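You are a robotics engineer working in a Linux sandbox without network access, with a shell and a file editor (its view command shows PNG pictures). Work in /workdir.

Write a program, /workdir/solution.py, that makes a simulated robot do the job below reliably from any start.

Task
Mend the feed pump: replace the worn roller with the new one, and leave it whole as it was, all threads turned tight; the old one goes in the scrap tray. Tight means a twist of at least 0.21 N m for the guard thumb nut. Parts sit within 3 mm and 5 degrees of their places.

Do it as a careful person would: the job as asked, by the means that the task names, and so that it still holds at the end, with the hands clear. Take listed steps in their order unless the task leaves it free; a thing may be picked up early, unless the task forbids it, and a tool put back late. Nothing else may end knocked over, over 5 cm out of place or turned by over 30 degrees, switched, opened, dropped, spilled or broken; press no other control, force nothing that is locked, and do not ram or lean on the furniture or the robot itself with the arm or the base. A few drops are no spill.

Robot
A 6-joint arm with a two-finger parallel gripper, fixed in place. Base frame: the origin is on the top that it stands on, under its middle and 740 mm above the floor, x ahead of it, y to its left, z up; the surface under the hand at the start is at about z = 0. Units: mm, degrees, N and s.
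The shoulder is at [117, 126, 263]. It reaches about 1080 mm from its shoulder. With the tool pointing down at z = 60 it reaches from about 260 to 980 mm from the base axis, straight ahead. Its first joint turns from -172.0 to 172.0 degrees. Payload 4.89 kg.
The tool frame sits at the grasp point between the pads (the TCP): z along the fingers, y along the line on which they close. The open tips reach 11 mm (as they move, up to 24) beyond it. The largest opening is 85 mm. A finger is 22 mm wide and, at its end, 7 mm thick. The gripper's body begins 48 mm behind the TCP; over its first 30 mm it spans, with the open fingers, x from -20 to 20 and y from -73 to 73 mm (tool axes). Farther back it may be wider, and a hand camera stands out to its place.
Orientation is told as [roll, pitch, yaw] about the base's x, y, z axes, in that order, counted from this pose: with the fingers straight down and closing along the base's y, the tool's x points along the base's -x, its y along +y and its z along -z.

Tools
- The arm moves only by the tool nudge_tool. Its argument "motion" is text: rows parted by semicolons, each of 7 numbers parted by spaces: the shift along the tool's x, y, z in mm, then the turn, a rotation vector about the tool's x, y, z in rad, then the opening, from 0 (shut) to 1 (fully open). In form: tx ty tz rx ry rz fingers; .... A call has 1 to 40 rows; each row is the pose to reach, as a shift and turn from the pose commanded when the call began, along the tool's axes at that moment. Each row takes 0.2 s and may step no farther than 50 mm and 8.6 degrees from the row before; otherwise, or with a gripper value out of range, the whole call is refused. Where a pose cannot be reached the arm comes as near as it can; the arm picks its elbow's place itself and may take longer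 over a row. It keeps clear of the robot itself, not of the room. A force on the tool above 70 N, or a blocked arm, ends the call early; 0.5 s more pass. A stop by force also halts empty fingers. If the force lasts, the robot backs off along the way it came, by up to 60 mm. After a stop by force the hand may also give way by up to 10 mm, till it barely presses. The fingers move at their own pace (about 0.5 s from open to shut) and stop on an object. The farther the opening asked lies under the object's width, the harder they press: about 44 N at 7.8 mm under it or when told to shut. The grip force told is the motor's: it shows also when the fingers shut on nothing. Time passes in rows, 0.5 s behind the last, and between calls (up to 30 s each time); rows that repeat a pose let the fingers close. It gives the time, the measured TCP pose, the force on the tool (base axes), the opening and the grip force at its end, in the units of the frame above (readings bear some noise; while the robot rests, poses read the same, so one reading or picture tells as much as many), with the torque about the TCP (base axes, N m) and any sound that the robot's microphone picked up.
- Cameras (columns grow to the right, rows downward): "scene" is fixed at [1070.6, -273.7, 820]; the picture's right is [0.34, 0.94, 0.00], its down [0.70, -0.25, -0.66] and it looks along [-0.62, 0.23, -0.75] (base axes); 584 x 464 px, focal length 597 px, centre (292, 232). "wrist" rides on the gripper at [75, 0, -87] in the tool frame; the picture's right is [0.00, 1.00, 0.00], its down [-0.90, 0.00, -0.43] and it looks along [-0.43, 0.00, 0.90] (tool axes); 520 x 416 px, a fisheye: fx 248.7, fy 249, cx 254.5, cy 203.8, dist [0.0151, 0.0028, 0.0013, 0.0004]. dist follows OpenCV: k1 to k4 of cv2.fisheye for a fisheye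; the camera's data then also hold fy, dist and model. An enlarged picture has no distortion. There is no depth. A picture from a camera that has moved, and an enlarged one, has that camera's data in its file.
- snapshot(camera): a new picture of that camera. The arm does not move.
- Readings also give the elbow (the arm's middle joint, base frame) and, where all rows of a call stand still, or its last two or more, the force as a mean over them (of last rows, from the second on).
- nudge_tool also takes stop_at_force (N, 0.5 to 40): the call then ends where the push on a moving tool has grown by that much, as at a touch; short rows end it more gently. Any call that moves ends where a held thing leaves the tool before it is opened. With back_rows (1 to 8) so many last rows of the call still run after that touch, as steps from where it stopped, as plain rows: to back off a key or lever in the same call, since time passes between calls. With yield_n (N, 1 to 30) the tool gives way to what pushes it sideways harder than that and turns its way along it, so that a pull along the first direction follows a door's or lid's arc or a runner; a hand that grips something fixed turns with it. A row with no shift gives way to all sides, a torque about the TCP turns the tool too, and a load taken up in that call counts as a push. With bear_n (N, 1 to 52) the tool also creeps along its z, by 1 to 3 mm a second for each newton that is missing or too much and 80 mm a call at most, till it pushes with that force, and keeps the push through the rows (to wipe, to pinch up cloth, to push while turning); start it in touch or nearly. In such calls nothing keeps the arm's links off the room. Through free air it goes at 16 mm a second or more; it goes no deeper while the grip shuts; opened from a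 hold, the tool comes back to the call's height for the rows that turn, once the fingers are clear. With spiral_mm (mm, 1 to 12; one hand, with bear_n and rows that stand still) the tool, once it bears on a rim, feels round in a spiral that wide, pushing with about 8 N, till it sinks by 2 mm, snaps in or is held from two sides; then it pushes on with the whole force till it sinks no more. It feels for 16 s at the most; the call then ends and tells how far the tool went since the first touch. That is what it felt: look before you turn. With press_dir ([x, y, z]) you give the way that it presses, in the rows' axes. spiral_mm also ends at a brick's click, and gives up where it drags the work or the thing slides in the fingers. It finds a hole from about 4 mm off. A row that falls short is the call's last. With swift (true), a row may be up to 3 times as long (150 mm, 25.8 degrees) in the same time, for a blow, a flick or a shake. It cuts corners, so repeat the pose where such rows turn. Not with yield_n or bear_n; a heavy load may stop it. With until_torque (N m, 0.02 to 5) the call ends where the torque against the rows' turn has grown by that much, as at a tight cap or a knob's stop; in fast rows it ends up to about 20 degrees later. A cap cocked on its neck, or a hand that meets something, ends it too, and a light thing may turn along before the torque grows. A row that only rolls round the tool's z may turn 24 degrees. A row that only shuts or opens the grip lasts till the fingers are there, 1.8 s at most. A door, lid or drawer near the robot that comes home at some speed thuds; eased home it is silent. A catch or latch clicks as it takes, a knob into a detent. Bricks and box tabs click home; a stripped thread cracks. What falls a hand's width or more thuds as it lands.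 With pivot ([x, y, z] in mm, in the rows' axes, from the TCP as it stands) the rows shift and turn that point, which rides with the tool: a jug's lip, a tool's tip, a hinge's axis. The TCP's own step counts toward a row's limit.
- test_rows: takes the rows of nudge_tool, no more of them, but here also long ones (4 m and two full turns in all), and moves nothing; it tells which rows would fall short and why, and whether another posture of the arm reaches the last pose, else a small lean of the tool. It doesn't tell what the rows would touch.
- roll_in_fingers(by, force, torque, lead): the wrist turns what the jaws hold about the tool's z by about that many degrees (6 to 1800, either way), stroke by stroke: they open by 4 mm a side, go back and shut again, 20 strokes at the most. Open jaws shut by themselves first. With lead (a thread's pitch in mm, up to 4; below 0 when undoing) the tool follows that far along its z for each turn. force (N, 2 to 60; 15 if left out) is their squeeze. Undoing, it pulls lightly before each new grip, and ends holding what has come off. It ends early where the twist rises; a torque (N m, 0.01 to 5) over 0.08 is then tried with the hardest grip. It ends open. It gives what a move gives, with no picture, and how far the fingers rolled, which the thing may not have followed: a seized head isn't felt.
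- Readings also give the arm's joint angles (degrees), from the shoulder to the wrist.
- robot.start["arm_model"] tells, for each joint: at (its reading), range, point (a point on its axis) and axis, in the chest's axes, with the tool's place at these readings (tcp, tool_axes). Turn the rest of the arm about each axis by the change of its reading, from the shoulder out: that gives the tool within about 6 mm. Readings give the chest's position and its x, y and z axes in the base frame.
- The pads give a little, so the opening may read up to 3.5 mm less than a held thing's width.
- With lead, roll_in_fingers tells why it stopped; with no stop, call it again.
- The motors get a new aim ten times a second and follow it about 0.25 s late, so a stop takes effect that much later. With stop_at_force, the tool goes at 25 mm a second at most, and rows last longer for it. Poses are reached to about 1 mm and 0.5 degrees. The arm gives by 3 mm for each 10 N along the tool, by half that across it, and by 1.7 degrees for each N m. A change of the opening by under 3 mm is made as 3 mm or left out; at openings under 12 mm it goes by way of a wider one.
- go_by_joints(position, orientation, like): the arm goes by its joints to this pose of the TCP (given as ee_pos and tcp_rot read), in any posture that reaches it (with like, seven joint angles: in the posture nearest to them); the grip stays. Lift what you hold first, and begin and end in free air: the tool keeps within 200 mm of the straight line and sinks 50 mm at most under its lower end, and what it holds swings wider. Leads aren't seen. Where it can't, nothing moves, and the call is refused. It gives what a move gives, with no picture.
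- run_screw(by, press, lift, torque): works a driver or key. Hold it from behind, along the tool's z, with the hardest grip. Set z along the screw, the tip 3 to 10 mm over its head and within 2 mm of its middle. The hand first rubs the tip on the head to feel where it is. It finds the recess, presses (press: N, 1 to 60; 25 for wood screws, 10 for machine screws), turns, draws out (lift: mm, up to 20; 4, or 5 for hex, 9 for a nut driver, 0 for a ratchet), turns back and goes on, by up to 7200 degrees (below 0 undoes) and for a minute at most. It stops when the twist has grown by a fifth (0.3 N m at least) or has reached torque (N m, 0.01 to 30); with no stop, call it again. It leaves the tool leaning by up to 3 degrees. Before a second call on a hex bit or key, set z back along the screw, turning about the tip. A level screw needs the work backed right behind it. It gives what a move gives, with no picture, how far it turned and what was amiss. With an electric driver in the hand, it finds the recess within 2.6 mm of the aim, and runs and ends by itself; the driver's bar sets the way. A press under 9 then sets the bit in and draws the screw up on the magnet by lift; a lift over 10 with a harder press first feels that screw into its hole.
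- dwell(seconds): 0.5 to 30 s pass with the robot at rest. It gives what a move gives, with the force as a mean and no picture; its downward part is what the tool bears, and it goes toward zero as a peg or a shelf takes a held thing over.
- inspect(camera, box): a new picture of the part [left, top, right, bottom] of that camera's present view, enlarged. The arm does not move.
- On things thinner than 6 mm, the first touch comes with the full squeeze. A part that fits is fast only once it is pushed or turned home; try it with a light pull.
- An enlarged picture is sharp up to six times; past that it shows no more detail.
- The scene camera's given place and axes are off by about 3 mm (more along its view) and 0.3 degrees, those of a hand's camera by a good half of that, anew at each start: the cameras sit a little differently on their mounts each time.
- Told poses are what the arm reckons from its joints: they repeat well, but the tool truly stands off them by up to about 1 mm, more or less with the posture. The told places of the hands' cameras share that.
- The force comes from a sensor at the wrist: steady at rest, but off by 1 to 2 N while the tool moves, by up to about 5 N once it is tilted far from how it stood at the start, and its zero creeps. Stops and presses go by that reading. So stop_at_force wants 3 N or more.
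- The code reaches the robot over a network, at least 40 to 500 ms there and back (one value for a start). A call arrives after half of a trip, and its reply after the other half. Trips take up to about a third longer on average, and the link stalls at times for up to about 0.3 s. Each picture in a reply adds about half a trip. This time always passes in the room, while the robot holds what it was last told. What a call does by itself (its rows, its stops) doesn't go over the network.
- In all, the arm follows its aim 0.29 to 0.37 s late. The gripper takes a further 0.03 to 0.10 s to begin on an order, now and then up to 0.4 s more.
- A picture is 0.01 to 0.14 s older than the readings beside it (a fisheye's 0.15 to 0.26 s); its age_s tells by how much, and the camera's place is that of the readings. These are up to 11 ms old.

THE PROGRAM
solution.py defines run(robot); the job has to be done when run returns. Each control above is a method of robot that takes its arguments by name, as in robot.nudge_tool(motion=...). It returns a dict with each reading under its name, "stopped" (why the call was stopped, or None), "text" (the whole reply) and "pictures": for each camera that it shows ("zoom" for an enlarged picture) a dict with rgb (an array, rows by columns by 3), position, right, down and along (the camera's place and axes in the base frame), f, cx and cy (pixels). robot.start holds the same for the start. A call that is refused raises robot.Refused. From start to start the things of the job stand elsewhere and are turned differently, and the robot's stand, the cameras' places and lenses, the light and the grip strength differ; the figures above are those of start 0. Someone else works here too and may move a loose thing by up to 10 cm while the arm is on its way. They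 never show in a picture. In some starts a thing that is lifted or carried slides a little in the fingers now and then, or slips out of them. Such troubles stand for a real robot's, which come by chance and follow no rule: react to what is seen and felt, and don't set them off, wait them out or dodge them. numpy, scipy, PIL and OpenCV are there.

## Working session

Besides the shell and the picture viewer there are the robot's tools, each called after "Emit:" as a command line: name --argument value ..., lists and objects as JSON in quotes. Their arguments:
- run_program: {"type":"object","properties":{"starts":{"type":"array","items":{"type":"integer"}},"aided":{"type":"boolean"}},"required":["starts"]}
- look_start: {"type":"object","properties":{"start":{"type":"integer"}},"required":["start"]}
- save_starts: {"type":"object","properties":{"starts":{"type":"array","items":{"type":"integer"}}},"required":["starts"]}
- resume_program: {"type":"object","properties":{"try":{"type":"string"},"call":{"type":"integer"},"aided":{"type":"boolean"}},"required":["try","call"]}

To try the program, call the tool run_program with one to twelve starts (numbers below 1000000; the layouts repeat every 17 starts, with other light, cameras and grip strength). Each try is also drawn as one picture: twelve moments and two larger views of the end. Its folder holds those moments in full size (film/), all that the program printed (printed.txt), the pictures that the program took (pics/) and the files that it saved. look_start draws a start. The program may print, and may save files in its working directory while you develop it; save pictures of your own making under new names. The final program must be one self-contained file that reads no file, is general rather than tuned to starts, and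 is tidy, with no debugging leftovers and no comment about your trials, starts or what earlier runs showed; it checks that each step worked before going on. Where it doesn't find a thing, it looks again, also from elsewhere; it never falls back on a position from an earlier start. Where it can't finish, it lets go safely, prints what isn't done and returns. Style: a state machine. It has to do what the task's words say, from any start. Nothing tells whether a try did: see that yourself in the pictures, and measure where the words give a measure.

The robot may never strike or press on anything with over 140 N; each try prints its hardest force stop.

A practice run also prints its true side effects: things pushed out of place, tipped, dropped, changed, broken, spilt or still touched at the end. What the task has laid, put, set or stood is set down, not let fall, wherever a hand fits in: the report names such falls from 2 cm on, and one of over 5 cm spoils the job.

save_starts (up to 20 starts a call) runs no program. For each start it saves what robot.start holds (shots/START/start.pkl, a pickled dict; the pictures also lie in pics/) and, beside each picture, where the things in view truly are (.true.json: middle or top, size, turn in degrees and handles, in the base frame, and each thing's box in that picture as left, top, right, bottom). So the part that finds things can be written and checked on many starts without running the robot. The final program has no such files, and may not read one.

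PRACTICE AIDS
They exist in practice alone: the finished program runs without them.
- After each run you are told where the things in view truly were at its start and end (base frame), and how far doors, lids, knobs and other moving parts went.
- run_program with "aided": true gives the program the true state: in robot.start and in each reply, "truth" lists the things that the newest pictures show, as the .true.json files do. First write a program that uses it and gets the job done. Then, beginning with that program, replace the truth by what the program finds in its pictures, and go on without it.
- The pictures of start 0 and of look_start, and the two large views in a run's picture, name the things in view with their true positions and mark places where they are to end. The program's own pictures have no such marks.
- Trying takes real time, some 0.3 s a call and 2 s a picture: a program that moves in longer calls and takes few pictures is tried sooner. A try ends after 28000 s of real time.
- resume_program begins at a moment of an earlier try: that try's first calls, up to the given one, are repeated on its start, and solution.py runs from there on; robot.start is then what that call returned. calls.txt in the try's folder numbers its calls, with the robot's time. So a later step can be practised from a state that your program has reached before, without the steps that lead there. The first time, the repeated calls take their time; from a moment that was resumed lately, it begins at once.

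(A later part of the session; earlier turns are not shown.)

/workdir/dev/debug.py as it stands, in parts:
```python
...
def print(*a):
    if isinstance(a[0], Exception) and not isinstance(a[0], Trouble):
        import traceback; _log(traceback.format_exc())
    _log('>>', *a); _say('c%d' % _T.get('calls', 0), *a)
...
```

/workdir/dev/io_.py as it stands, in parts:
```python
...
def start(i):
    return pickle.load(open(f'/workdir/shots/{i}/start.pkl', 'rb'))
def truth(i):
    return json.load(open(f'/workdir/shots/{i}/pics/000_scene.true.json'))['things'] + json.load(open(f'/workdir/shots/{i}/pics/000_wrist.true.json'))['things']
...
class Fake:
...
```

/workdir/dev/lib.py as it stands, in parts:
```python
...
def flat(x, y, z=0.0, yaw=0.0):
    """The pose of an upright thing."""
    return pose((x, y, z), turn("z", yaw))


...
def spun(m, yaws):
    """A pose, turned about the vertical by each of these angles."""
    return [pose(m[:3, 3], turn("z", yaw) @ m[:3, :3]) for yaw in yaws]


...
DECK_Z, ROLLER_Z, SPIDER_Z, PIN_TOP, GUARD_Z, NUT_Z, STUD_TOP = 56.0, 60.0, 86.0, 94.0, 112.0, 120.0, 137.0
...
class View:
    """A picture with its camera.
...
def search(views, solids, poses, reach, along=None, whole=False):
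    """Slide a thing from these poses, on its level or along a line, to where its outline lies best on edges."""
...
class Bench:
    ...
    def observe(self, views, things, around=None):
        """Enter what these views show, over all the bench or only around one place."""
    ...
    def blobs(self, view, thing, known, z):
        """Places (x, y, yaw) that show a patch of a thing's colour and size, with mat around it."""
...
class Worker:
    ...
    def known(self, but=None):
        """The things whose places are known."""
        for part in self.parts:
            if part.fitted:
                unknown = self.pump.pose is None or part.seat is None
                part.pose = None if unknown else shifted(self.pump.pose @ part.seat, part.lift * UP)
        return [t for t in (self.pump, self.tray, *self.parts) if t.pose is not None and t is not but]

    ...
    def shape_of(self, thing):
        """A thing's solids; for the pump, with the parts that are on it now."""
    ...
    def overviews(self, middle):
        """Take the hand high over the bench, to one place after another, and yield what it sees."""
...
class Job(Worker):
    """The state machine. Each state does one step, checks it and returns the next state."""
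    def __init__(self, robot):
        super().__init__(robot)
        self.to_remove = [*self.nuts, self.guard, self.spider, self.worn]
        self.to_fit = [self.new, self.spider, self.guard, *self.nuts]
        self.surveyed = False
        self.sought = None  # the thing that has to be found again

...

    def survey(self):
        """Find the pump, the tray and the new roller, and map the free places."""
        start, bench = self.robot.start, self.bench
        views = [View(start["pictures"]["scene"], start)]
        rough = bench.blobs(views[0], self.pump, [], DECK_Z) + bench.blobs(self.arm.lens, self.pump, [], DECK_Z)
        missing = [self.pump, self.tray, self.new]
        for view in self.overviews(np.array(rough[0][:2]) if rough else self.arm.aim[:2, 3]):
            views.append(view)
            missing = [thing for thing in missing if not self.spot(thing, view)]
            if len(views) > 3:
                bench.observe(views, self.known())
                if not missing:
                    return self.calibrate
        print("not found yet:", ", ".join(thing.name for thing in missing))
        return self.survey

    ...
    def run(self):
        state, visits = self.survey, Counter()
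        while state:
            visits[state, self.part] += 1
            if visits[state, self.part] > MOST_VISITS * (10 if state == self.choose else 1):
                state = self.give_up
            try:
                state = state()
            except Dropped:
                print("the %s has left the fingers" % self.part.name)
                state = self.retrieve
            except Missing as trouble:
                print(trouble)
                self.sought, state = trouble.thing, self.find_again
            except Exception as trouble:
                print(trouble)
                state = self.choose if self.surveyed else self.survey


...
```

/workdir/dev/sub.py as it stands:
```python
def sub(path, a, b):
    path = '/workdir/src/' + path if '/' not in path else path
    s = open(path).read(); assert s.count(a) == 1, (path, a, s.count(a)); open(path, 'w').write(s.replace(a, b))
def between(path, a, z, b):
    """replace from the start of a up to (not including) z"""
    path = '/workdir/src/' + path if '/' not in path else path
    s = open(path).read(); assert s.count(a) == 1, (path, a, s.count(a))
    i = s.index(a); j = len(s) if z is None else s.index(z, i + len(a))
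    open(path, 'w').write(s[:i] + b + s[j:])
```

```bash
cd /workdir; cat src/d_things.py
```

```text
# ---------------------------------------------------------------- the things

LEANS = (-34.0, 62.0)  # how far the tool can lean near the bench: camera down, camera up


class Thing:
    """Something on the bench: its shape, how to spot it, and where it was last seen."""

    def __init__(self, name, solids, colour, area, period, floor=None):
        self.name, self.solids, self.colour, self.area = name, solids, colour, area
        self.period = period  # it looks the same when turned this far; 0 for round things
        self.floor = floor  # the corners of its hollow
        self.pose = None
        self.points = np.vstack([s.points for s in solids])
        self.points = self.points[ConvexHull(self.points).vertices]
        self.radius = float(np.hypot(self.points[:, 0], self.points[:, 1]).max())
        self.height = float(self.points[:, 2].max())

    def move_to(self, m):
        """Take this pose or, of those that look the same, the one that is turned least from the last."""
        if self.pose is not None and self.period:
            turned = yaw_of(self.pose) - yaw_of(m)
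            m = m @ flat(0, 0, 0, turned - wrap(turned, self.period))
        self.pose = m

    def shows_turns(self, m):
        """Tell whether it looks different when it is turned about the vertical."""
        return bool(self.period) or 10 < tilt_of(m) < 170

    def tint(self, colours):
        """The pixels that could show it; glare makes dark things look light."""
        return colours["dark"] | colours["white"] if self.colour in ("dark", "white") else colours[self.colour]

    def pieces(self, m=None):
        return [apply(self.pose if m is None else m, s.points) for s in self.solids]

    def lowest(self, m):
        return float(apply(m, self.points)[:, 2].min())


class Part(Thing):
    """A thing that is taken off the pump or put on it."""

    def __init__(self, name, solids, colour, area, period, *, width, grip, yaws, depth, travel, rights, lies,
                 seat=None):
        super().__init__(name, solids, colour, area, period)
        self.width = width  # between the fingers
        self.grip = grip  # the heights between which the fingers can take it
        self.yaws = yaws  # of the tool on it
        self.grip_height = self.height - depth + tip_reach(width)  # of the TCP over its foot, in a plain hold
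        self.travel = travel  # how far the pins or studs reach over its foot
        self.rights = rights  # the tilt from which it falls back on its foot
        self.lies = lies  # the other tilts at which it comes to rest
        self.middle = np.array([0, 0, sum(grip) / 2])
        self.seat = seat  # its pose in the pump's frame
        self.fitted = True
        self.lift = 0.0  # how high it sits over its seat
        self.first_hold = None  # how it was held when it was taken off
        self.blocked = []  # the tool poses on the way to which the hand met something
        self.opening = width + 14

    def attitudes(self, place):
        """For each way that it can lie or lean: its poses, turned all round, at a place (x, y, level)."""
        for tilt, side in sorted({*product((0, *self.lies), [0]), *product((30, 90), (0, self.period / 2))}):
            m = pose(rotation=turn("x", tilt) @ turn("z", side))
            m = shifted(m, (0, -apply(m, self.middle)[1], -self.lowest(m)))
            yield [flat(*place, yaw) @ m for yaw in range(0, 360 if tilt % 180 else self.period or 1, 15)]

    def plain_holds(self, yaws=None):
        """Tool poses, in the part's frame, from straight above."""
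        return np.array([pointing_down((0, 0, self.grip_height), yaw) for yaw in yaws or self.yaws])

    def leaning_holds(self):
        """Tool poses, in the part's frame, that lean about the line on which the fingers close, and their worth.

        A hold is worth more, the more of the part the pads cover and the more upright it can be set down.
        """
        tip, rim = tip_reach(self.width), hand_rim(self.width, spacing=60)
        shifts = np.array([pose((aside, 0, deep - tip)) for aside in range(-9, 10) for deep in range(-1, 10)])
        finger = np.mgrid[-11:11:5j, self.width / 2 + 2:self.width / 2 + 14:3j, tip - 30:tip:6j].reshape(3, -1).T
        axis, found = np.outer(np.linspace(*self.grip, 12), UP), []
        for lean in range(-180, 180, 4):
            holds = pointing_down(self.middle, self.yaws[0], lean) @ shifts
            x, _, z = apply(np.linalg.inv(holds), axis).T
            covered = np.clip(np.minimum(11 - np.abs(x), tip - z), 0, 5).mean(axis=0)
            worth = 6 * covered - np.abs(self.rests(holds)[0])
            usable = (covered > 0.8) & np.isfinite(worth)
            if self.period:
                usable &= ~np.any([s.near(apply(holds, finger), 0.7) for s in self.solids], axis=(0, 2))
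            for yaw in self.yaws if usable.any() else ():
                turned = flat(0, 0, 0, yaw - self.yaws[0]) @ holds
                tools = self.pose @ turned
                if LEANS[0] <= lean_of(tools[0]) <= LEANS[1] and abs(tools[0, 2, 1]) < 0.7:
                    clear = apply(tools, rim)[..., 2].min(axis=1) > self.lowest(self.pose) + 1.2
                    if (usable & clear).any():
                        k = np.where(usable & clear, worth, -np.inf).argmax()
                        found.append((turned[k], worth[k] - 30 * abs(tools[0, 2, 1])))
        return np.array([hold for hold, _ in found]).reshape(-1, 4, 4), np.array([worth for _, worth in found])

    def rests(self, holds, slack=0.0):
        """How to set the part down from each of these holds, as near upright as can be.

        Gives its tilts (infinite where there is no way) and the tool's poses with the part at the origin.
        """
        best, places, rim = np.full(len(holds), np.inf), holds.copy(), hand_rim(self.width, spacing=60)
        tilts = [*range(-self.rights, self.rights + 1, 5), *self.lies, *(-tilt for tilt in self.lies)]
        for tilt in sorted(tilts, key=abs, reverse=True):
            tilted = pose(rotation=turn("y", tilt) @ turn("z", -yaw_of(holds[0])))
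            tools = shifted(tilted, -self.lowest(tilted) * UP) @ holds
            if LEANS[0] - slack <= lean_of(tools[0]) <= LEANS[1] + slack:
                lack = 1.5 - apply(tools, rim)[..., 2].min(axis=1)
                tools[:, 2, 3] += np.maximum(lack, 0)
                best[lack <= slack], places[lack <= slack] = tilt, tools[lack <= slack]
        return best, places

    def underside(self, m):
        """Points along the rim of its footprint and across it, just over the bench."""
        points = apply(m, self.points)[:, :2]
        rim = points[ConvexHull(points).vertices]
        rim = np.vstack([rim, rim[:1]])
        way = np.concatenate([[0], np.cumsum(np.linalg.norm(np.diff(rim, axis=0), axis=1))])
        marks = np.linspace(0, way[-1], max(12, int(way[-1] / 12)), endpoint=False)
        rim = np.column_stack([np.interp(marks, way, rim[:, 0]), np.interp(marks, way, rim[:, 1]), 0 * marks + 2])
        return np.vstack([rim, (rim[::3] + rim.mean(axis=0)) / 2])


def make_parts():
    any_way = tuple(range(0, 360, 15))
    nuts = [Part("thumb nut %d" % (k + 1), NUT, "dark", (300, 1500), 0, width=29, grip=(5, 16), yaws=any_way,
                 depth=13, travel=STUD_TOP - NUT_Z, rights=20, lies=(90, 180), seat=flat(*stud, NUT_Z))
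            for k, stud in enumerate(STUDS)]
    guard = Part("guard", GUARD, "dark", (250, 1500), 180, width=14, grip=(8, 25), yaws=(0, 180),
                 depth=14, travel=STUD_TOP - GUARD_Z, rights=40, lies=(), seat=flat(0, 0, GUARD_Z))
    spider = Part("spider", SPIDER, "red", (450, 2200), 120, width=18, grip=(7, 22), yaws=(-90, 30, 150),
                  depth=11.5, travel=PIN_TOP - SPIDER_Z, rights=45, lies=(124, 155, 180), seat=flat(0, 0, SPIDER_Z))
    worn, new = (Part(name, solids, colour, (120, 1100), 0, width=20, grip=(0, 26), yaws=any_way,
                      depth=12, travel=PIN_TOP - ROLLER_Z, rights=10, lies=(90,))
                 for name, solids, colour in (("worn roller", WORN_ROLLER, "brown"),
                                              ("new roller", NEW_ROLLER, "white")))
    new.fitted = False
    return nuts, guard, spider, worn, new


# ---------------------------------------------------------------- the bench

class Bench:
    """A map of the bench from above: where the mat is bare, and how high things stand."""

    CELL = 3.0
    CORNER = np.array([-150.0, -1050.0])
    SHAPE = (700, 420)
    TALL = 275.0

    def __init__(self):
        rows, columns = np.indices(self.SHAPE)
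        self.places = self.CORNER + self.CELL * np.stack([columns, rows], axis=2)
        self.bare = np.zeros(self.SHAPE, bool)
        self.taken = np.zeros(self.SHAPE, bool)
        self.certain = np.zeros(self.SHAPE, bool)  # taken as seen from all sides, so not by glare

    @classmethod
    def cells(cls, points):
        cells = np.rint((np.asarray(points)[..., :2] - cls.CORNER) / cls.CELL).astype(int)
        return np.clip(cells[..., 1], 0, cls.SHAPE[0] - 1), np.clip(cells[..., 0], 0, cls.SHAPE[1] - 1)

    @classmethod
    def distance(cls, mask):
        """How far each place is from a region; negative inside it."""
        outside, inside = (cv2.distanceTransform(m.astype(np.uint8), cv2.DIST_L2, 5) for m in (~mask, mask))
        return (np.minimum(outside, 999) - np.minimum(inside, 999)) * cls.CELL

    def pixels(self, view, z):
        return view.project(np.dstack([self.places, np.full(self.SHAPE, z)]))

    def footprint(self, points):
        corners = cv2.convexHull(np.column_stack(self.cells(points)[::-1]).astype(np.int32))
        return cv2.fillConvexPoly(np.zeros(self.SHAPE, np.uint8), corners, 1).astype(bool)

    @staticmethod
    def covered(view, things):
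        pieces = [piece for thing in things for piece in thing.pieces()]
        return grown(view.cover(pieces), 2 if view.on_hand else 5)

    def observe(self, views, things, around=None):
        """Enter what these views show, over all the bench or only around one place."""
        bare, other = np.zeros(self.SHAPE, bool), np.zeros(self.SHAPE, bool)
        for view in views:
            mat, pixels = view.colours()["mat"], self.pixels(view, 0)
            bare |= view.read(mat, pixels)
            other |= view.read(view.clear & ~mat & ~self.covered(view, things), pixels)
        if around is None:
            self.bare, self.taken, self.certain = bare, other & ~bare, other & ~bare
        else:
            seen = (bare | other) & (np.linalg.norm(self.places - around[:2], axis=2) < 110)
            self.bare[seen], self.taken[seen] = bare[seen], ~bare[seen]

    def top(self):
        """The bench top: the hull of the mat that was seen."""
        pieces, count = ndimage.label(ndimage.binary_opening(self.bare, iterations=3))
        if not count:
            raise Trouble("the bench is not in view")
        sizes = np.bincount(pieces.ravel())[1:]
        return self.footprint(self.places[np.isin(pieces, 1 + np.flatnonzero(sizes > 0.2 * sizes.max()))])

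    def viewpoint(self, place, foot):
        """The nearest place (x, y) that keeps the hand away from the arm's foot and from a wall at the edge."""
        if not self.bare.any():
            return place[:2]
        room = np.minimum(self.distance(~self.top()), np.linalg.norm(self.places - foot, axis=2) - 210)
        places = self.places[room >= min(room.max(), 150)]
        return places[np.linalg.norm(places - place[:2], axis=1).argmin()]

    def blobs(self, view, thing, known, z):
        """Places (x, y, yaw) that show a patch of a thing's colour and size, with mat around it."""
        colours, pixels = view.colours(), self.pixels(view, z)
        hidden = self.covered(view, known) | ~view.clear
        patch = view.read(colours[thing.colour] & ~hidden, pixels)
        mat, hidden = view.read(colours["mat"], pixels), view.read(hidden, pixels, outside=True)
        shades = view.read(view.channels, pixels)
        labels, _ = ndimage.label(ndimage.binary_closing(patch, iterations=1 + int(thing.radius > 100)))
        found = []
        for k, box in enumerate(ndimage.find_objects(labels), 1):
            box = tuple(slice(max(s.start - 8, 0), s.stop + 8) for s in box)
            blob = labels[box] == k
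            if not thing.area[0] <= blob.sum() * self.CELL ** 2 <= thing.area[1]:
                continue
            filled = ndimage.binary_fill_holes(blob)
            ring = grown(filled, 7) & ~grown(filled, 2) & ~hidden[box]
            share = mat[box][ring].sum() / (ring.sum() + 1)
            if ring.any() and (share > 0.35 or thing.name == "guard"):
                inside, outside = np.median(shades[box][blob], axis=0), np.median(shades[box][ring], axis=0)
                contrast = np.linalg.norm(inside - outside) / (inside[0] + outside[0] + 25)
                (x, y), _, yaw = cv2.minAreaRect(self.places[box][blob].astype(np.float32))
                found.append(((share + 0.3) * contrast * ring.sum() / (grown(filled, 7) & ~grown(filled, 2)).sum(),
                              (x, y, yaw)))
        return [place for _, place in sorted(found, reverse=True)]

    def specks(self, view, part, known):
        """Places (x, y) that differ from what is around them as a part would; this holds in glare, too."""
        pixels, disc = self.pixels(view, part.height * 0.7), cv2.getStructuringElement(cv2.MORPH_ELLIPSE, (15, 15))
        shades = view.read(view.channels, pixels)
        signal = shades @ np.float32({"white": (1, 0, 0), "dark": (-1, 0, 0)}.get(part.colour, (0, -0.5, -0.5)))
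        shown = view.read(view.clear & ~self.covered(view, known), pixels)
        score = cv2.morphologyEx(signal, cv2.MORPH_TOPHAT, disc) / (cv2.blur(shades[..., 0], (15, 15)) + 25)
        around = cv2.blur(view.read(view.colours()["greenish"], pixels).astype(np.float32), (21, 21))
        score = cv2.GaussianBlur(score * shown, (0, 0), 2)
        peaks = (score == cv2.dilate(score, disc)) & (score > 0.08) & (around > 0.3)
        peaks &= self.top() & (self.heights([], wary=False) == 0)
        return list(self.places[peaks][np.argsort(-(score * around)[peaks])])

    def heights(self, things, wary=True):
        """How high things stand on the bench. What is unknown counts as tall if big, else as low, if wary."""
        strange = ndimage.binary_opening(self.taken & ndimage.binary_erosion(self.top(), iterations=4))
        labels, _ = ndimage.label(strange)
        big = np.isin(labels, labels[self.distance(strange & self.certain) < -22])
        heights = np.where(big, self.TALL, 30.0 * wary) * strange
        heights[np.linalg.norm(self.places, axis=2) < 180] = 100
        for thing in things:
            for piece in thing.pieces():
                heights = np.maximum(heights, self.footprint(piece) * piece[:, 2].max())
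            if thing.floor is not None:
                heights[self.footprint(apply(thing.pose, thing.floor))] = thing.floor[:, 2].max()
        return heights

    def from_tall(self, points):
        """How far these points are from anything tall, as seen from above."""
        return self.distance(self.heights([]) >= self.TALL)[self.cells(points)]


class Room:
    """How far each place is from anything that stands higher than some level."""

    def __init__(self, heights):
        heights = np.rint(heights)
        self.levels = np.unique(heights)
        self.maps = np.array([Bench.distance(heights > z) for z in self.levels])

    def beside(self, points):
        """The least room beside a body's points (... x n x 3); negative where it would not fit."""
        level = np.searchsorted(self.levels, points[..., 2] - 1, side="right") - 1
        return np.where(level < 0, -99, self.maps[(level, *Bench.cells(points))]).min(axis=-1)
```

```bash
cd /workdir; cat src/e_arm.py; sed -n 1,104p src/a_head.py
```

```text
# ---------------------------------------------------------------- the arm

class Dropped(Trouble):
    """The held part has left the fingers."""


WRIST_LIMIT = 162.0
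UPPER_ARM, FOREARM = 425.0, 392.0
ROWS_PER_CALL = 40


class Arm:
    """Moves the tool along rows of absolute poses and takes the pictures."""

    def __init__(self, robot):
        self.robot, self.reading = robot, robot.start
        self.aim = self.tool
        self.opening = min(self.width, FULL_OPENING)
        self.mount = np.zeros(6)
        picture = robot.start["pictures"]["wrist"]
        self.socket = apply(np.linalg.inv(self.tool), picture["position"])
        self.lens = View(picture, robot.start, self.socket)
        model = robot.start["arm_model"]
        self.shoulder = np.add(robot.start["chest position"], model["point"][0])
        self.foot = self.shoulder[:2]
        self.elbow_room = 130.0  # how far the elbow may go behind the first joint, where a wall can stand
        self.sidestep = float(np.dot(model["axis"][1], np.subtract(model["tcp"], model["point"][0])))
        self.wrist_zero = self.wrist - self.swing(self.tool) + yaw_of(self.tool)

    @property
    def tool(self):
        return tool_pose(self.reading)

    @property
    def wrist(self):
        return self.reading["joint angles"][-1]

    @property
    def twist(self):
        return self.reading["ft_torque"][2]

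    @property
    def width(self):
        return self.reading["gripper_width"]

    # ---- what a pose, or each of several, asks of the arm

    def swing(self, m):
        """The angle of the first joint."""
        out = m[..., :2, 3] - 240 * m[..., :2, 2] - self.foot
        aside = np.clip(self.sidestep / np.linalg.norm(out, axis=-1), -1, 1)
        return np.degrees(np.arctan2(out[..., 1], out[..., 0]) - np.arcsin(aside))

    def wrist_at(self, m):
        """The angle of the last joint."""
        return wrap(self.swing(m) - np.degrees(np.arctan2(-m[..., 0, 1], m[..., 1, 1])) + self.wrist_zero)

    def wrist_joints(self, m):
        """The middles of the wrist's housings, from the tool to the forearm, and the way that the arm points."""
        angle = np.radians(self.swing(m))
        across = np.stack([-np.sin(angle), np.cos(angle), 0 * angle], axis=-1)
        link = np.cross(across, m[..., :3, 2])
        second = m[..., :3, 3] - 242 * m[..., :3, 2]
        first = second + 100 * link / np.linalg.norm(link, axis=-1, keepdims=True)
        return np.stack([second, first, first - 127 * across], axis=-2), np.cross(across, UP)

    def wrist_room(self, room, m):
        """The room beside the housings of the wrist's joints."""
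        return room.beside(self.wrist_joints(m)[0] - 55 * UP) - 50

    def unfolding(self, m):
        """The shift away from the base that it takes to keep the elbow from going too far back."""
        joints, ahead = self.wrist_joints(m)
        wrist = joints[..., 1, :] - self.shoulder
        under_elbow = math.sqrt(UPPER_ARM ** 2 - self.elbow_room ** 2) - wrist[..., 2]
        least = np.sqrt(np.maximum(FOREARM ** 2 - under_elbow ** 2, 0)) - self.elbow_room
        return ahead * np.maximum(least - (wrist * ahead).sum(axis=-1), 0)[..., None]

    def strain(self, m):
        """A cost that grows as the arm folds up tightly or has to turn its wrist far."""
        out = np.linalg.norm(m[..., :2, 3] - 200 * m[..., :2, 2] - self.foot, axis=-1)
        wrist = self.wrist_at(m)
        return (np.maximum(305 - 0.4 * np.maximum(m[..., 2, 3] - 30, 0) - out, 0) * 4 + np.maximum(out - 800, 0) / 2
                + np.linalg.norm(self.unfolding(m), axis=-1) * 2
                + np.abs(wrist - self.wrist) / 50 + np.maximum(np.abs(wrist) - WRIST_LIMIT, 0) * 10)

    def with_wrist(self, m, angle):
        """The same place, with the last joint at this angle."""
        return pose(m[:3, 3], turn("z", self.wrist_at(m) - angle) @ m[:3, :3])

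    # ---- ways

    def spin(self, a, b):
        """The turn about the vertical from one pose to another, the way that the last joint can go."""
        short = wrap(yaw_of(b) - yaw_of(a))
        return short + 360 * round((self.wrist_at(a) - self.wrist_at(b) - short) / 360)

    def leg(self, a, b, step=48.0, spin=None, roll=23.0):
        """Poses along the straight way from a to b."""
        spin = self.spin(a, b) if spin is None else spin
        way = b[:3, 3] - a[:3, 3]
        lean = Rotation.from_matrix(a[:3, :3].T @ turn("z", -spin) @ b[:3, :3]).as_rotvec()
        leaning = math.degrees(np.linalg.norm(lean))
        rolls_only = leaning < 0.01 and np.linalg.norm(way[:2]) < 0.01 and abs(way[2]) < 2 and tilt_of(a) > 179.99
        count = max(1, math.ceil(np.linalg.norm(way) / step),
                    math.ceil(abs(spin) / roll if rolls_only else (abs(spin) + leaning) / 8.4))
        return [pose(a[:3, 3] + way * t, turn("z", spin * t) @ a[:3, :3] @ Rotation.from_rotvec(lean * t).as_matrix())
                for t in np.arange(1, count + 1) / count]

    def route(self, target, height):
        """Poses that go up to a height, across and down to the target, as near the base as the elbow allows."""
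        poses = [self.aim]
        if poses[-1][2, 3] < height - 1:
            poses += self.leg(poses[-1], at_height(poses[-1], height), spin=0)
            poses += poses[-1:]
        over = at_height(target, max(height, target[2, 3]))
        spin = self.spin(poses[-1], over)
        on_the_way = 8.0 * max(1, math.ceil(np.linalg.norm(over[:3, 3] - poses[-1][:3, 3]) / 48))
        if abs(spin) > on_the_way + 20 and tilt_of(poses[-1]) > 178:
            level = pointing_down(poses[-1][:3, 3], yaw_of(poses[-1]))
            first = math.copysign(abs(spin) - on_the_way, spin)
            if abs(self.wrist_at(level) - first) < WRIST_LIMIT:
                poses += self.leg(poses[-1], level, spin=0)
                poses += self.leg(level, pointing_down(level[:3, 3], yaw_of(level) + first), spin=first)
        poses += self.leg(poses[-1], over)
        if target[2, 3] < over[2, 3] - 1:
            poses += poses[-1:] + self.leg(over, target, spin=0)
        way = [self.aim]
        for m in poses[1:]:
            way += self.leg(way[-1], shifted(m, self.unfolding(m)), 49, wrap(yaw_of(m) - yaw_of(way[-1])))
        return way[1:]

    def motion(self, rows):
        """Rows of (pose, opening) as the text that the robot takes."""
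        lines, last = [], np.zeros(3)
        for m, opening in rows:
            move = np.linalg.inv(self.aim) @ m
            vector = Rotation.from_matrix(move[:3, :3]).as_rotvec()
            if np.linalg.norm(vector - last) > math.pi:
                vector *= 1 - 2 * math.pi / np.linalg.norm(vector)
            last = vector
            lines.append(" ".join("%.5f" % v for v in (*move[:3, 3], *vector, opening / FULL_OPENING)))
        return "; ".join(lines)

    def reaches(self, poses):
        """Tell, without moving, whether the arm can go through these poses."""
        rows = [(m, self.opening) for m in poses[::-math.ceil(len(poses) / ROWS_PER_CALL)][::-1]]
        return "fall short" not in self.robot.test_rows(motion=self.motion(rows))["text"]

    # ---- moving

    def follow(self, rows, **options):
        """Run rows of (pose, opening); tell why they were stopped, if they were."""
        for first in range(0, len(rows), ROWS_PER_CALL):
            batch = rows[first:first + ROWS_PER_CALL]
            self.reading = self.robot.nudge_tool(motion=self.motion(batch), **options)
            stopped = self.reading["stopped"] or ("out of reach" if "out of reach" in self.reading["text"] else None)
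            if stopped:
                self._stopped_on(batch, stopped)
                return stopped
            self.aim, self.opening = batch[-1]
        return None

    def _stopped_on(self, batch, reason):
        """Work out the pose that is commanded after a stop."""
        way = batch[-1][0][:3, 3] - self.aim[:3, 3]
        if "on the row's line" in reason and np.linalg.norm(way) > 0.1:
            way /= np.linalg.norm(way)
            self.aim = shifted(self.aim, way * np.dot(self.tool[:3, 3] - self.aim[:3, 3], way))
        else:
            self.aim = self.tool
        self.opening = min(batch[::-1], key=lambda row: np.abs(row[0] - self.aim).sum())[1]

    def check_grip(self, stopped=None):
        if self.opening == 0 and stopped and "as much as was asked" not in stopped:
            self.grip(0)
        if self.opening == 0 and self.width < 9:
            raise Dropped("the fingers are shut on nothing, or on a bare pin")

    def through(self, poses, opening=None):
        """Move through free air; it is trouble if the arm does not get there."""
        opening = self.opening if opening is None else opening
        stopped = self.follow([(m, opening) for m in poses + poses[-1:]])
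        self.check_grip(stopped)
        if stopped and "upper arm" in stopped:
            self.elbow_room = max(self.elbow_room - 50, 30)
        if stopped:
            raise Trouble("the arm did not get there (%s)" % stopped)
        if np.linalg.norm(self.reading["contact_force"]) < 3:
            self._reckon_aim()

    def _reckon_aim(self):
        """A free tool stands at the commanded pose, within the joints' play: keep the aim that near."""
        tool, play = self.tool, np.radians([0.35, 0.35, 0.25])
        twist = np.clip(Rotation.from_matrix(self.aim[:3, :3] @ tool[:3, :3].T).as_rotvec(), -play, play)
        self.aim = pose(tool[:3, 3] + np.clip((self.aim - tool)[:3, 3], -0.8, 0.8),
                        Rotation.from_rotvec(twist).as_matrix() @ tool[:3, :3])

    def move(self, target, opening=None):
        self.through(self.leg(self.aim, target), opening)

    def rise(self, height, opening=None):
        self.through(self.route(at_height(self.aim, max(self.aim[2, 3], height)), height), opening)

    def settle(self, target):
        """Go to a pose close by, and take out most of what the joints' play leaves of the error."""
        self.move(target)
        for _ in range(2):
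            error = (target - self.tool)[:3, 3] * (1, 1, 0)
            if np.linalg.norm(error) > 0.8:
                self.move(pose(self.aim[:3, 3] + 0.7 * error, target[:3, :3]))

    def feel(self, shift, force, step=5.0):
        """Go straight on till the push has grown by this force; tell whether it did."""
        rows = [(m, self.opening) for m in self.leg(self.aim, shifted(self.aim, shift), step, spin=0)]
        stopped = self.follow(rows, stop_at_force=force)
        self.check_grip(stopped)
        return bool(stopped)

    def grip(self, opening):
        self.follow([(self.aim, opening)])
        self.opening = opening

    # ---- pictures

    def snapshot(self):
        reply = self.robot.snapshot(camera="wrist")
        return View(reply["pictures"]["wrist"], self.reading, self.socket, self.mount)

    def close_up(self, points, margin):
        """An enlarged picture of these points from the hand camera."""
        lens = self.lens
        points = apply(lens.tool @ np.linalg.inv(self.tool), points)
        pixels = lens.project(points)
        low, high = pixels.min(axis=0), pixels.max(axis=0)
        scale = lens.pixels_per_mm(points.mean(axis=0))
        half = np.clip((high - low).max() / 2 + margin * scale, max(45, 50 * scale), 150)
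        middle = np.clip((low + high) / 2, half, (lens.width - half, lens.height - half))
        reply = self.robot.inspect(camera="wrist", box=[int(v) for v in (*(middle - half), *(middle + half))])
        return View(reply["pictures"]["zoom"], self.reading, self.socket, self.mount)


"""Mend the feed pump: swap the worn roller for the new one and close the pump again.

Parts are found by fitting their outlines to the pictures. Lengths are in mm and
angles in degrees; a pose is a 4 x 4 matrix in the base frame.
"""
import copy
import math
from collections import Counter
from itertools import product

import cv2
import numpy as np
from scipy import ndimage
from scipy.spatial import ConvexHull
from scipy.spatial.transform import Rotation


class Trouble(Exception):
    """A step did not work out."""


# ---------------------------------------------------------------- poses

DOWN = np.diag([-1.0, 1.0, -1.0])
UP = np.array([0.0, 0.0, 1.0])


def turn(axis, degrees):
    return Rotation.from_euler(axis, degrees, degrees=True).as_matrix()


def pose(position=(0, 0, 0), rotation=np.eye(3)):
    m = np.eye(4)
    m[:3, :3] = rotation
    m[:3, 3] = position
    return m


def flat(x, y, z=0.0, yaw=0.0):
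    """The pose of an upright thing."""
    return pose((x, y, z), turn("z", yaw))


def pointing_down(position, yaw, lean=0.0):
    """The pose of the tool with its fingers down; a positive lean raises its camera."""
    return pose(position, turn("z", yaw) @ DOWN @ turn("y", lean))


def shifted(m, shift):
    return pose(m[:3, 3] + shift, m[:3, :3])


def spun(m, yaws):
    """A pose, turned about the vertical by each of these angles."""
    return [pose(m[:3, 3], turn("z", yaw) @ m[:3, :3]) for yaw in yaws]


def at_height(m, z):
    return shifted(m, (z - m[2, 3]) * UP)


def apply(m, points):
    """Points of a thing at a pose, or at each of several poses."""
    points = np.asarray(points, float)
    if m.ndim == 3:
        return points @ m[:, :3, :3].transpose(0, 2, 1) + m[:, None, :3, 3]
    return points @ m[:3, :3].T + m[:3, 3]


def yaw_of(m):
    return math.degrees(math.atan2(-m[0, 1], m[1, 1]))


def tilt_of(m):
    return math.degrees(math.acos(np.clip(m[2, 2], -1, 1)))


def lean_of(m):
    """How far a tool, or each of several, leans with its camera up."""
    return np.degrees(np.arctan2(m[..., 2, 0], -m[..., 2, 2]))


def bearing(vector):
    return math.degrees(math.atan2(vector[1], vector[0]))


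def wrap(degrees, period=360.0):
    return (degrees + period / 2) % period - period / 2


def apart(a, b):
    """The distance between two poses as seen from above."""
    return float(np.linalg.norm(a[:2, 3] - b[:2, 3]))


def alike(poses, m):
    """Tell which of these poses are within some 15 mm and 15 degrees of the pose m."""
    return (np.abs(poses - m)[:, :3] < (0.25, 0.25, 0.25, 15)).all(axis=(1, 2))


def tool_pose(reading):
    return pose(reading["ee_pos"], turn("xyz", reading["tcp_rot"]) @ DOWN)
```

```bash
cd /workdir; cat src/c_view.py; cat dev/build.sh; cat dev/sub.py
```

```text
# ---------------------------------------------------------------- pictures

class View:
    """A picture with its camera.

    For the hand camera, the socket is its place in the tool frame and the mount its
    error there: a shift and a turn in its own axes.
    """

    def __init__(self, picture, reading, socket=None, mount=np.zeros(6)):
        self.rgb = np.asarray(picture["rgb"], np.float32)
        self.height, self.width = self.rgb.shape[:2]
        self.told_axes = np.array([picture["right"], picture["down"], picture["along"]], float)
        self.focal = np.array([picture["f"], picture.get("fy", picture["f"])], float)
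        self.centre = np.array([picture["cx"], picture["cy"]], float) - 0.5
        self.fisheye = picture["dist"] if picture.get("model") == "fisheye" else None
        self.tool = tool_pose(reading)
        self.on_hand = socket is not None
        self.told_eye = apply(self.tool, socket) if self.on_hand else np.array(picture["position"], float)
        self.calibrated = np.any(mount)
        self.remount(mount)
        red, green, blue = cv2.split(cv2.GaussianBlur(self.rgb, (0, 0), 0.8))
        self.channels = cv2.merge([(red + green + blue) / 3, 3 * green - 1.5 * (red + blue), 1.5 * (blue - red)])
        self.clear = self._clear_part(reading["gripper_width"])

    def remount(self, mount):
        self.eye = self.told_eye + self.told_axes.T @ mount[:3]
        self.axes = Rotation.from_rotvec(mount[3:]).as_matrix().T @ self.told_axes

    def _clear_part(self, opening):
        """The pixels that show the room, not the hand or the lens's rim."""
        clear = np.ones((self.height, self.width), np.uint8)
        if self.on_hand:
            for piece in hand_pieces(opening):
                clear[self.cover([apply(self.tool, piece)])] = 0
            margin = int(1.0 + self.focal[0] / (130 if self.calibrated else 35))
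            clear = cv2.erode(clear, np.ones((2 * margin + 1, 2 * margin + 1), np.uint8))
        if self.fisheye is not None:
            rows, columns = np.indices(clear.shape)
            clear[np.hypot(columns - self.centre[0], rows - self.centre[1]) > 1.05 * self.focal[0]] = 0
        return clear.astype(bool)

    def project(self, points):
        local = (np.asarray(points, float) - self.eye) @ self.axes.T
        if self.fisheye is None:
            scale = 1 / np.maximum(local[..., 2], 1.0)
        else:
            radius = np.maximum(np.hypot(local[..., 0], local[..., 1]), 1e-9)
            angle = np.arctan2(radius, local[..., 2])
            scale = angle * np.polyval([*self.fisheye[::-1], 1], np.minimum(angle, 1.5) ** 2) / radius
        return self.centre + self.focal * local[..., :2] * scale[..., None]

    def pixels_per_mm(self, point):
        return self.focal[0] / np.linalg.norm(point - self.eye)

    def read(self, image, pixels, outside=0):
        """The image's values at these pixels."""
        pixels = np.rint(pixels).astype(int)
        u, v = pixels[..., 0], pixels[..., 1]
        values = image[np.clip(v, 0, self.height - 1), np.clip(u, 0, self.width - 1)]
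        values[(u < 0) | (u >= self.width) | (v < 0) | (v >= self.height)] = outside
        return values

    def cover(self, pieces):
        """The pixels that convex pieces cover."""
        mask = np.zeros((self.height, self.width), np.uint8)
        for points in pieces:
            if self.fisheye is not None and len(points) <= 300:
                corners = points[ConvexHull(points).simplices]
                points = np.vstack([points, corners.mean(axis=1)])
            pixels = np.clip(self.project(points), -4000, 4000)
            cv2.fillConvexPoly(mask, cv2.convexHull(np.rint(pixels * 8).astype(np.int32)), 1, shift=3)
        return mask.astype(bool)

    def only(self, mask):
        """The same view, within a mask."""
        view = copy.copy(self)
        view.clear = self.clear & mask
        return view

    def without(self, pieces):
        """The same view, less what convex pieces cover."""
        return self.only(~grown(self.cover(pieces), 4))

    def colours(self):
        """Masks of the colours that matter here; the green mat sets the white balance."""
        red, green, blue = cv2.split(np.log(cv2.GaussianBlur(self.rgb, (0, 0), 1.0) + 8))
        greenness, blueness, light = green - (red + blue) / 2, blue - red, (red + green + blue) / 3
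        sample = self.clear & (greenness > 0.13)
        if sample.sum() < 200:
            sample = self.clear
        greenness += 0.19 - np.median(greenness[sample])
        blueness += 0.11 - np.median(blueness[sample])
        mat = (greenness > 0.11) & (np.abs(blueness - 0.11) < 0.2)
        share = cv2.blur(mat.astype(np.float32), (41, 41))
        light -= np.where(share > 0.05, cv2.blur(light * mat, (41, 41)) / (share + 1e-6), np.median(light[sample]))
        plain = ~mat & (np.abs(blueness) < 0.25)
        masks = {"mat": mat, "blue": ~mat & (blueness > 0.24), "red": (blueness < -0.4) & (greenness < -0.15),
                 "brown": (blueness < -0.35) & (greenness >= -0.15), "dark": plain & (light < -0.25),
                 "white": plain & (light > -0.25), "greenish": greenness > 0.06}
        return {name: mask & self.clear for name, mask in masks.items()}


def grown(mask, by):
    disc = cv2.getStructuringElement(cv2.MORPH_ELLIPSE, (2 * by + 1, 2 * by + 1))
    return cv2.dilate(mask.astype(np.uint8), disc).astype(bool)


# ---------------------------------------------------------------- fitting outlines

class Outline:
    """Points along the visible outline of a thing in a view, with their outward normals."""

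    def __init__(self, view, solids, m, spacing=3.0, whole=False):
        self.view = view
        hulls = []
        for solid in solids:
            points = apply(m, solid.points)
            pixels = view.project(points)
            order = cv2.convexHull(pixels.astype(np.float32), returnPoints=False).ravel()
            hulls.append((points[order], pixels[order]))
        points, normals, owners = [], [], []
        for k, (corners, pixels) in enumerate(hulls):
            if solids[k].shade is None:
                continue
            corners, pixels = np.vstack([corners, corners[:1]]), np.vstack([pixels, pixels[:1]])
            way = np.concatenate([[0], np.cumsum(np.linalg.norm(np.diff(pixels, axis=0), axis=1))])
            marks = np.arange(spacing / 2, way[-1], max(spacing, way[-1] / 200))
            side = np.searchsorted(way, marks) - 1
            share = ((marks - way[side]) / (way[side + 1] - way[side]))[:, None]
            along = corners[side + 1] - corners[side]
            on_edge = corners[side] + share * along
            tangent = view.project(on_edge + 0.01 * along) - view.project(on_edge)
            points.append(on_edge)
            normals.append(tangent[:, ::-1] * (1, -1) / np.linalg.norm(tangent, axis=1, keepdims=True))
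            owners.append(np.full(len(marks), k))
        points, normals, owners = np.vstack(points), np.vstack(normals), np.concatenate(owners)
        pixels = view.project(points)
        keep = np.ones(len(points), bool)
        groups = np.array([s.group for s in solids])
        back = np.linalg.inv(m)
        eye, local = apply(back, view.eye), apply(back, points)
        for k, solid in enumerate(solids):
            low, high = hulls[k][1].min(axis=0) - 2, hulls[k][1].max(axis=0) + 2
            near = keep & (owners != k) & (pixels > low).all(axis=1) & (pixels < high).all(axis=1)
            kin = near & (groups[owners] == solid.group)
            if kin.any():
                keep[kin] = ~within(hulls[k][1], pixels[kin] + 1.5 * normals[kin])
            if solid.opaque and (near & ~kin).any():
                keep[near & ~kin] = ~solid.blocks(eye, local[near & ~kin])
        self.total = int(keep.sum())
        if not whole:
            keep &= view.read(view.clear, pixels - 2 * normals) & view.read(view.clear, pixels + 2 * normals)
        self.points, self.pixels, self.normals = points[keep], pixels[keep], normals[keep]
        self.groups = groups[owners[keep]]
        self.shades = np.array([solids[k].shade for k in owners[keep]], np.float32).reshape(-1, 3)

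    def slopes(self):
        """How each point moves in the picture as it moves in the room (n x 2 x 3)."""
        return np.stack([self.view.project(self.points + 0.01 * e) - self.pixels for e in np.eye(3)], axis=2) * 100

    def contrast(self, change, brightness):
        """The strength of the changes (n x m x 3) that go the way expected at each point."""
        shades = self.shades[:, None, :]
        change = np.where(shades == 0, np.abs(change), np.maximum(change * shades, 0))
        return np.linalg.norm(change, axis=2) / (brightness + 25)

    def nearest_edges(self, reach):
        """For each point: how far along its normal the best edge lies, and how strong it is."""
        steps = np.arange(-reach - 1.5, reach + 1.6, 0.5)
        tangents = self.normals[:, ::-1] * (1, -1)
        profile = 0
        for aside in (-1, 0, 1):
            at = (self.pixels + aside * tangents)[:, None, :] + steps[None, :, None] * self.normals[:, None, :]
            profile = profile + cv2.remap(self.view.channels, at.astype(np.float32), None, cv2.INTER_LINEAR,
                                          borderMode=cv2.BORDER_REPLICATE) / 3
        strength = self.contrast((profile[:, 4:] - profile[:, :-4]) / 2, profile[:, :, 0].mean(axis=1)[:, None])
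        steps, middle = steps[3:-3], strength[:, 1:-1]
        peaks = (middle >= strength[:, :-2]) & (middle > strength[:, 2:])
        best = np.argmax(peaks * np.sqrt(middle) * np.exp(-0.5 * (steps / (0.7 * reach)) ** 2), axis=1)
        rows = np.arange(len(best))
        before, top, after = strength[rows, best], strength[rows, best + 1], strength[rows, best + 2]
        offset = steps[best] + 0.25 * (before - after) / np.minimum(before - 2 * top + after, -1e-9)
        found = peaks[rows, best]
        return np.where(found, offset, 0), top * found


def within(polygon, pixels):
    sides = np.roll(polygon, -1, axis=0) - polygon
    to_point = pixels[:, None, :] - polygon
    return (sides[:, 0] * to_point[..., 1] - sides[:, 1] * to_point[..., 0] >= 0).all(axis=1)


def edge_scores(view, solids, poses, shifts, step, whole=False):
    """How well a thing's outline lies on edges, at each of these poses with each of these shifts."""
    blur = step * view.pixels_per_mm(poses[0][:3, 3])
    soft = cv2.GaussianBlur(view.channels, (0, 0), max(0.6 * blur, 0.5))
    along_u, along_v = (cv2.Sobel(soft, cv2.CV_32F, *d, scale=blur / 8) for d in ((1, 0), (0, 1)))
    layers = np.dstack([along_u, along_v, cv2.GaussianBlur(soft[..., 0], (0, 0), 4), view.clear])
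    scores = np.zeros((len(poses), len(shifts)))
    for k, m in enumerate(poses):
        line = Outline(view, solids, m, max(2.0, 2 * blur), whole)
        if len(line.points) >= 8:
            at = view.read(layers, view.project(line.points[:, None, :] + shifts))
            change = at[..., 0:3] * line.normals[:, None, :1] + at[..., 3:6] * line.normals[:, None, 1:]
            strength = np.tanh(line.contrast(change, at[..., 6]) / 0.15)
            scores[k] = np.where(at[..., 7], strength, 0.15 * whole).mean(axis=0)
    return scores


def search(views, solids, poses, reach, along=None, whole=False):
    """Slide a thing from these poses, on its level or along a line, to where its outline lies best on edges."""
    step = max(1.0 / views[0].pixels_per_mm(poses[0][:3, 3]), reach / 14)
    ticks = np.arange(-round(reach / step), round(reach / step) + 1) * step
    shifts = np.array([(x, y, 0) for x in ticks for y in ticks]) if along is None else np.outer(ticks, along)
    scores = sum(edge_scores(view, solids, poses, shifts, step, whole) for view in views)
    k, shift = np.unravel_index(scores.argmax(), scores.shape)
    return shifted(poses[k], shifts[shift]), scores[k, shift]


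# How far a fit may be expected to move a pose: x, y, z in mm, then turns about them in degrees.
LEVEL = (5, 5, 0, 0, 0, 5)
MOUNT_PLAY = (2.5, 2.5, 2.5, 0.25, 0.25, 0.25)


class Fit:
    """A thing's pose, refined till its outline lies on the edges in all views.

    The play is counted in the axes of a frame and about its origin. The match is the share
    of the outline that lies on an edge. With a mount given, the hand camera's error is fitted too.
    """

    def __init__(self, views, solids, m, play=LEVEL, frame=None, mount=None, reaches=(4, 3, 2, 2)):
        frame = pose(m[:3, 3]) if frame is None else frame
        units = np.tile([1, 1, 1] + [math.pi / 180] * 3, 2)
        spread = np.concatenate([play, MOUNT_PLAY if mount is not None else np.zeros(6)]) * units
        moved = np.concatenate([np.zeros(6), mount if mount is not None else np.zeros(6)])
        self.match, self.seen = 0.0, 0.0
        for reach in reaches:
            lines = [Outline(view, solids, m) for view in views]
            total = sum(line.total for line in lines)
            lines = [line for line in lines if len(line.points)]
            if sum(len(line.points) for line in lines) < 8:
                self.match = 0.0
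                break
            offset, strength = map(np.concatenate, zip(*(line.nearest_edges(reach) for line in lines)))
            jacobian = np.vstack([self._jacobian(line, frame) for line in lines]) * spread
            prior = np.divide(moved, spread, out=np.zeros(12), where=spread > 0)
            trust, step = np.clip(strength / 0.06 - 0.2, 0, 1), np.zeros(12)
            for width in (reach, reach / 2, reach / 3, reach / 3):
                weight = 0.5 * trust / (1 + ((offset - jacobian @ step) / width) ** 2) ** 2
                step = np.linalg.solve(jacobian.T * weight @ jacobian + np.eye(12),
                                       jacobian.T @ (weight * offset) - prior)
            good = (strength > 0.025) / (1 + ((offset - jacobian @ step) / 1.3) ** 4)
            faint = np.char.startswith(np.concatenate([line.groups for line in lines]), "mark")
            self.match, self.seen = float(np.average(good, weights=1 - 0.7 * faint)), len(good) / total
            step = step * spread
            moved += step
            m = frame @ pose(step[:3], Rotation.from_rotvec(step[3:6]).as_matrix()) @ np.linalg.inv(frame) @ m
            frame = frame @ pose(step[:3])
            if mount is not None:
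                for view in views:
                    view.remount(moved[6:])
        self.pose, self.mount = m, moved[6:]

    @staticmethod
    def _jacobian(line, frame):
        pull = np.einsum("ni,nij->nj", line.normals, line.slopes())
        view, axes = line.view, frame[:3, :3]
        return np.hstack([pull @ axes, np.cross(line.points - frame[:3, 3], pull) @ axes, -pull @ view.axes.T,
                          -np.cross(line.points - view.eye, pull) @ view.axes.T])


def agreement(views, solids, m):
    """The match of a pose in views that may each be off by a little."""
    fits = [Fit([view], solids, m, (0.5, 0.5, 0, 0, 0, 0), reaches=(3, 2)) for view in views]
    return float(np.average([fit.match for fit in fits], weights=[fit.seen + 1e-6 for fit in fits]))


def best_of(fits):
    return max(filter(None, fits), key=lambda fit: fit.match, default=None)


#!/bin/bash
cd /workdir; cat src/[a-z]_*.py > dev/lib.py
if [ "$1" = debug ]; then cat dev/lib.py dev/debug.py > solution.py; fi
if [ "$1" = drops ]; then cat dev/lib.py dev/debug.py dev/drops.py > solution.py; fi
if [ "$1" = final ]; then cp dev/lib.py solution.py; fi
def sub(path, a, b):
    path = '/workdir/src/' + path if '/' not in path else path
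    s = open(path).read(); assert s.count(a) == 1, (path, a, s.count(a)); open(path, 'w').write(s.replace(a, b))
def between(path, a, z, b):
    """replace from the start of a up to (not including) z"""
    path = '/workdir/src/' + path if '/' not in path else path
    s = open(path).read(); assert s.count(a) == 1, (path, a, s.count(a))
    i = s.index(a); j = len(s) if z is None else s.index(z, i + len(a))
    open(path, 'w').write(s[:i] + b + s[j:])
```

```bash
cd /workdir/dev; cat > /tmp/e.py <<'EOF'
from sub import *
sub('a_head.py', 'from itertools import product', 'from itertools import cycle, product')
sub('g_job.py', '''        self.surveyed = False
''', '''        self.guesses = cycle([self.arm.aim[:2, 3]])  # the places to survey, one after another
        self.surveyed = False
''')
between('g_job.py', '    def survey(self):', '            views.append(view)\n', '''    def guess(self):
        """Rank the blue patches in the first pictures by how well the pump's outline fits them."""
        solids, trials = self.shape_of(self.pump), []
        turns = [quarter + more for quarter in (0, 90) for more in range(-10, 11, 5)]
        for view in (self.scene, self.arm.lens):
            for x, y, yaw in self.bench.blobs(view, self.pump, [], DECK_Z):
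                trials.append(search([view], solids, spun(flat(x, y, 0, yaw), turns), 40, whole=True))
        trials.sort(key=lambda trial: -trial[1])
        self.guesses = cycle([m[:2, 3] for m, score in trials if score > 0.4] + [self.arm.aim[:2, 3]])
        return self.survey

    def survey(self):
        """Find the pump, the tray and the new roller, and map the free places."""
        views, missing = [self.scene], [self.pump, self.tray, self.new]
        for view in self.overviews(next(self.guesses)):
''')
sub('g_job.py', '''                bench.observe(views, self.known())
                if not missing:''', '''                self.bench.observe(views, self.known())
                if not missing:''')
sub('g_job.py', '''        self.guesses = cycle([self.arm.aim[:2, 3]])  #''', '''        self.scene = View(robot.start["pictures"]["scene"], robot.start)
        self.guesses = cycle([self.arm.aim[:2, 3]])  #''')
sub('g_job.py', 'state, visits = self.survey, Counter()', 'state, visits = self.guess, Counter()')
EOF
PYTHONPATH=. python3 /tmp/e.py; cd ..; dev/build.sh; sed -n 8,50p src/g_job.py
cat > /tmp/g2.py <<'EOF'
import sys,os,time; sys.path.insert(0,'/workdir/dev')
from io_ import *
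import lib as L
T={}
ids=sorted(int(d) for d in os.listdir('/workdir/shots') if d.isdigit())
for i in ids:
    for t in truth(i):
        if t['name']=='feed pump drive': T[i%17]=np.array(t['centre'][:2])
for i in ids:
    st=start(i); job=L.Job(Fake(st)); job.guess()
    print(i,i%17,[int(np.linalg.norm(next(job.guesses)-T[i%17])) for _ in range(4)],flush=True)
EOF
python3 /tmp/g2.py | paste - - -
```

```text
class Job(Worker):
    """The state machine. Each state does one step, checks it and returns the next state."""

    def __init__(self, robot):
        super().__init__(robot)
        self.to_remove = [*self.nuts, self.guard, self.spider, self.worn]
        self.to_fit = [self.new, self.spider, self.guard, *self.nuts]
        self.scene = View(robot.start["pictures"]["scene"], robot.start)
        self.guesses = cycle([self.arm.aim[:2, 3]])  # the places to survey, one after another
        self.surveyed = False
        self.sought = None  # the thing that has to be found again

    # ---- finding

    def guess(self):
        """Rank the blue patches in the first pictures by how well the pump's outline fits them."""
        solids, trials = self.shape_of(self.pump), []
        turns = [quarter + more for quarter in (0, 90) for more in range(-10, 11, 5)]
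        for view in (self.scene, self.arm.lens):
            for x, y, yaw in self.bench.blobs(view, self.pump, [], DECK_Z):
                trials.append(search([view], solids, spun(flat(x, y, 0, yaw), turns), 40, whole=True))
        trials.sort(key=lambda trial: -trial[1])
        self.guesses = cycle([m[:2, 3] for m, score in trials if score > 0.4] + [self.arm.aim[:2, 3]])
        return self.survey

    def survey(self):
        """Find the pump, the tray and the new roller, and map the free places."""
        views, missing = [self.scene], [self.pump, self.tray, self.new]
        for view in self.overviews(next(self.guesses)):
            views.append(view)
            missing = [thing for thing in missing if not self.spot(thing, view)]
            if len(views) > 3:
                self.bench.observe(views, self.known())
                if not missing:
                    return self.calibrate
        print("not found yet:", ", ".join(thing.name for thing in missing))
        return self.survey

    def calibrate(self):
        """Look at the pump from three sides, which tells how the hand camera really sits."""
        arm, pump, solids = self.arm, self.pump, self.shape_of(self.pump)
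        views = self.from_three_sides(pump, pump.pose, 14)
0 0 [2, 3, 8, 2]	1 1 [3, 310, 3, 310]	2 2 [5, 3, 136, 5]
3 3 [0, 2, 225, 0]	4 4 [9, 2, 183, 9]	5 5 [2, 2, 104, 2]
6 6 [1, 1, 25, 1]	7 7 [6, 0, 414, 6]	8 8 [2, 4, 229, 2]
9 9 [1, 4, 424, 1]	10 10 [3, 1, 178, 3]	11 11 [6, 1, 86, 6]
12 12 [13, 3, 70, 13]	13 13 [9, 5, 320, 9]	14 14 [4, 1, 51, 4]
15 15 [5, 2, 162, 5]	16 16 [3, 4, 179, 3]	3076 16 [3, 2, 383, 3]
4000 5 [8, 3, 98, 8]	4001 6 [9, 3, 323, 9]	4002 7 [2, 329, 2, 329]
4003 8 [5, 1, 207, 5]	4004 9 [9, 3, 424, 9]	4005 10 [10, 5, 278, 10]
4006 11 [2, 4, 337, 2]	4007 12 [5, 359, 5, 359]	4008 13 [5, 2, 87, 5]
4009 14 [1, 2, 132, 1]	4010 15 [6, 414, 6, 414]	4011 16 [10, 2, 175, 10]
4012 0 [4, 5, 241, 4]	4013 1 [3, 2, 312, 3]	4014 2 [2, 1, 123, 2]
4015 3 [5, 372, 5, 372]	4016 4 [3, 355, 3, 355]	4017 5 [6, 4, 193, 6]
4018 6 [9, 1, 156, 9]	4019 7 [3, 1, 177, 3]	4020 8 [2, 3, 245, 2]
4021 9 [3, 6, 424, 3]	4022 10 [7, 2, 135, 7]	4023 11 [4, 0, 302, 4]
4024 12 [9, 451, 9, 451]	4025 13 [9, 3, 190, 9]	4026 14 [1, 5, 258, 1]
4027 15 [1, 2, 125, 1]	4028 16 [5, 2, 163, 5]	4029 0 [7, 1, 250, 7]
4030 1 [6, 3, 12, 6]	4031 2 [1, 4, 416, 1]	4032 3 [9, 10, 395, 9]
4033 4 [7, 342, 7, 342]	4034 5 [5, 1, 330, 5]	4035 6 [6, 3, 135, 6]
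4036 7 [4, 2, 303, 4]	4037 8 [5, 428, 5, 428]	4038 9 [7, 4, 423, 7]
4039 10 [2, 5, 127, 2]	4040 11 [5, 1, 53, 5]	4041 12 [6, 2, 249, 6]
4042 13 [0, 2, 213, 0]	4043 14 [2, 2, 252, 2]	4044 15 [2, 3, 280, 2]
4045 16 [7, 2, 166, 7]	4046 0 [1, 1, 154, 1]	4047 1 [3, 3, 116, 3]
4048 2 [10, 3, 167, 10]	4049 3 [3, 2, 109, 3]	4050 4 [3, 2, 135, 3]
4051 5 [2, 2, 286, 2]	4052 6 [0, 400, 0, 400]	4053 7 [5, 1, 309, 5]
4054 8 [9, 2, 332, 9]	4055 9 [4, 0, 125, 4]	4056 10 [13, 1, 218, 13]
4057 11 [5, 3, 319, 5]	4058 12 [9, 1, 131, 9]	4059 13 [6, 2, 256, 6]
```

```bash
cd /workdir; dev/build.sh final; python3 dev/lint.py; awk 'length>120' solution.py; cp solution.py keep/v023.py; cp -r src keep/src023; md5sum solution.py
```

```text
ac58ddfc5af87e89dbd0472245871164  solution.py
```

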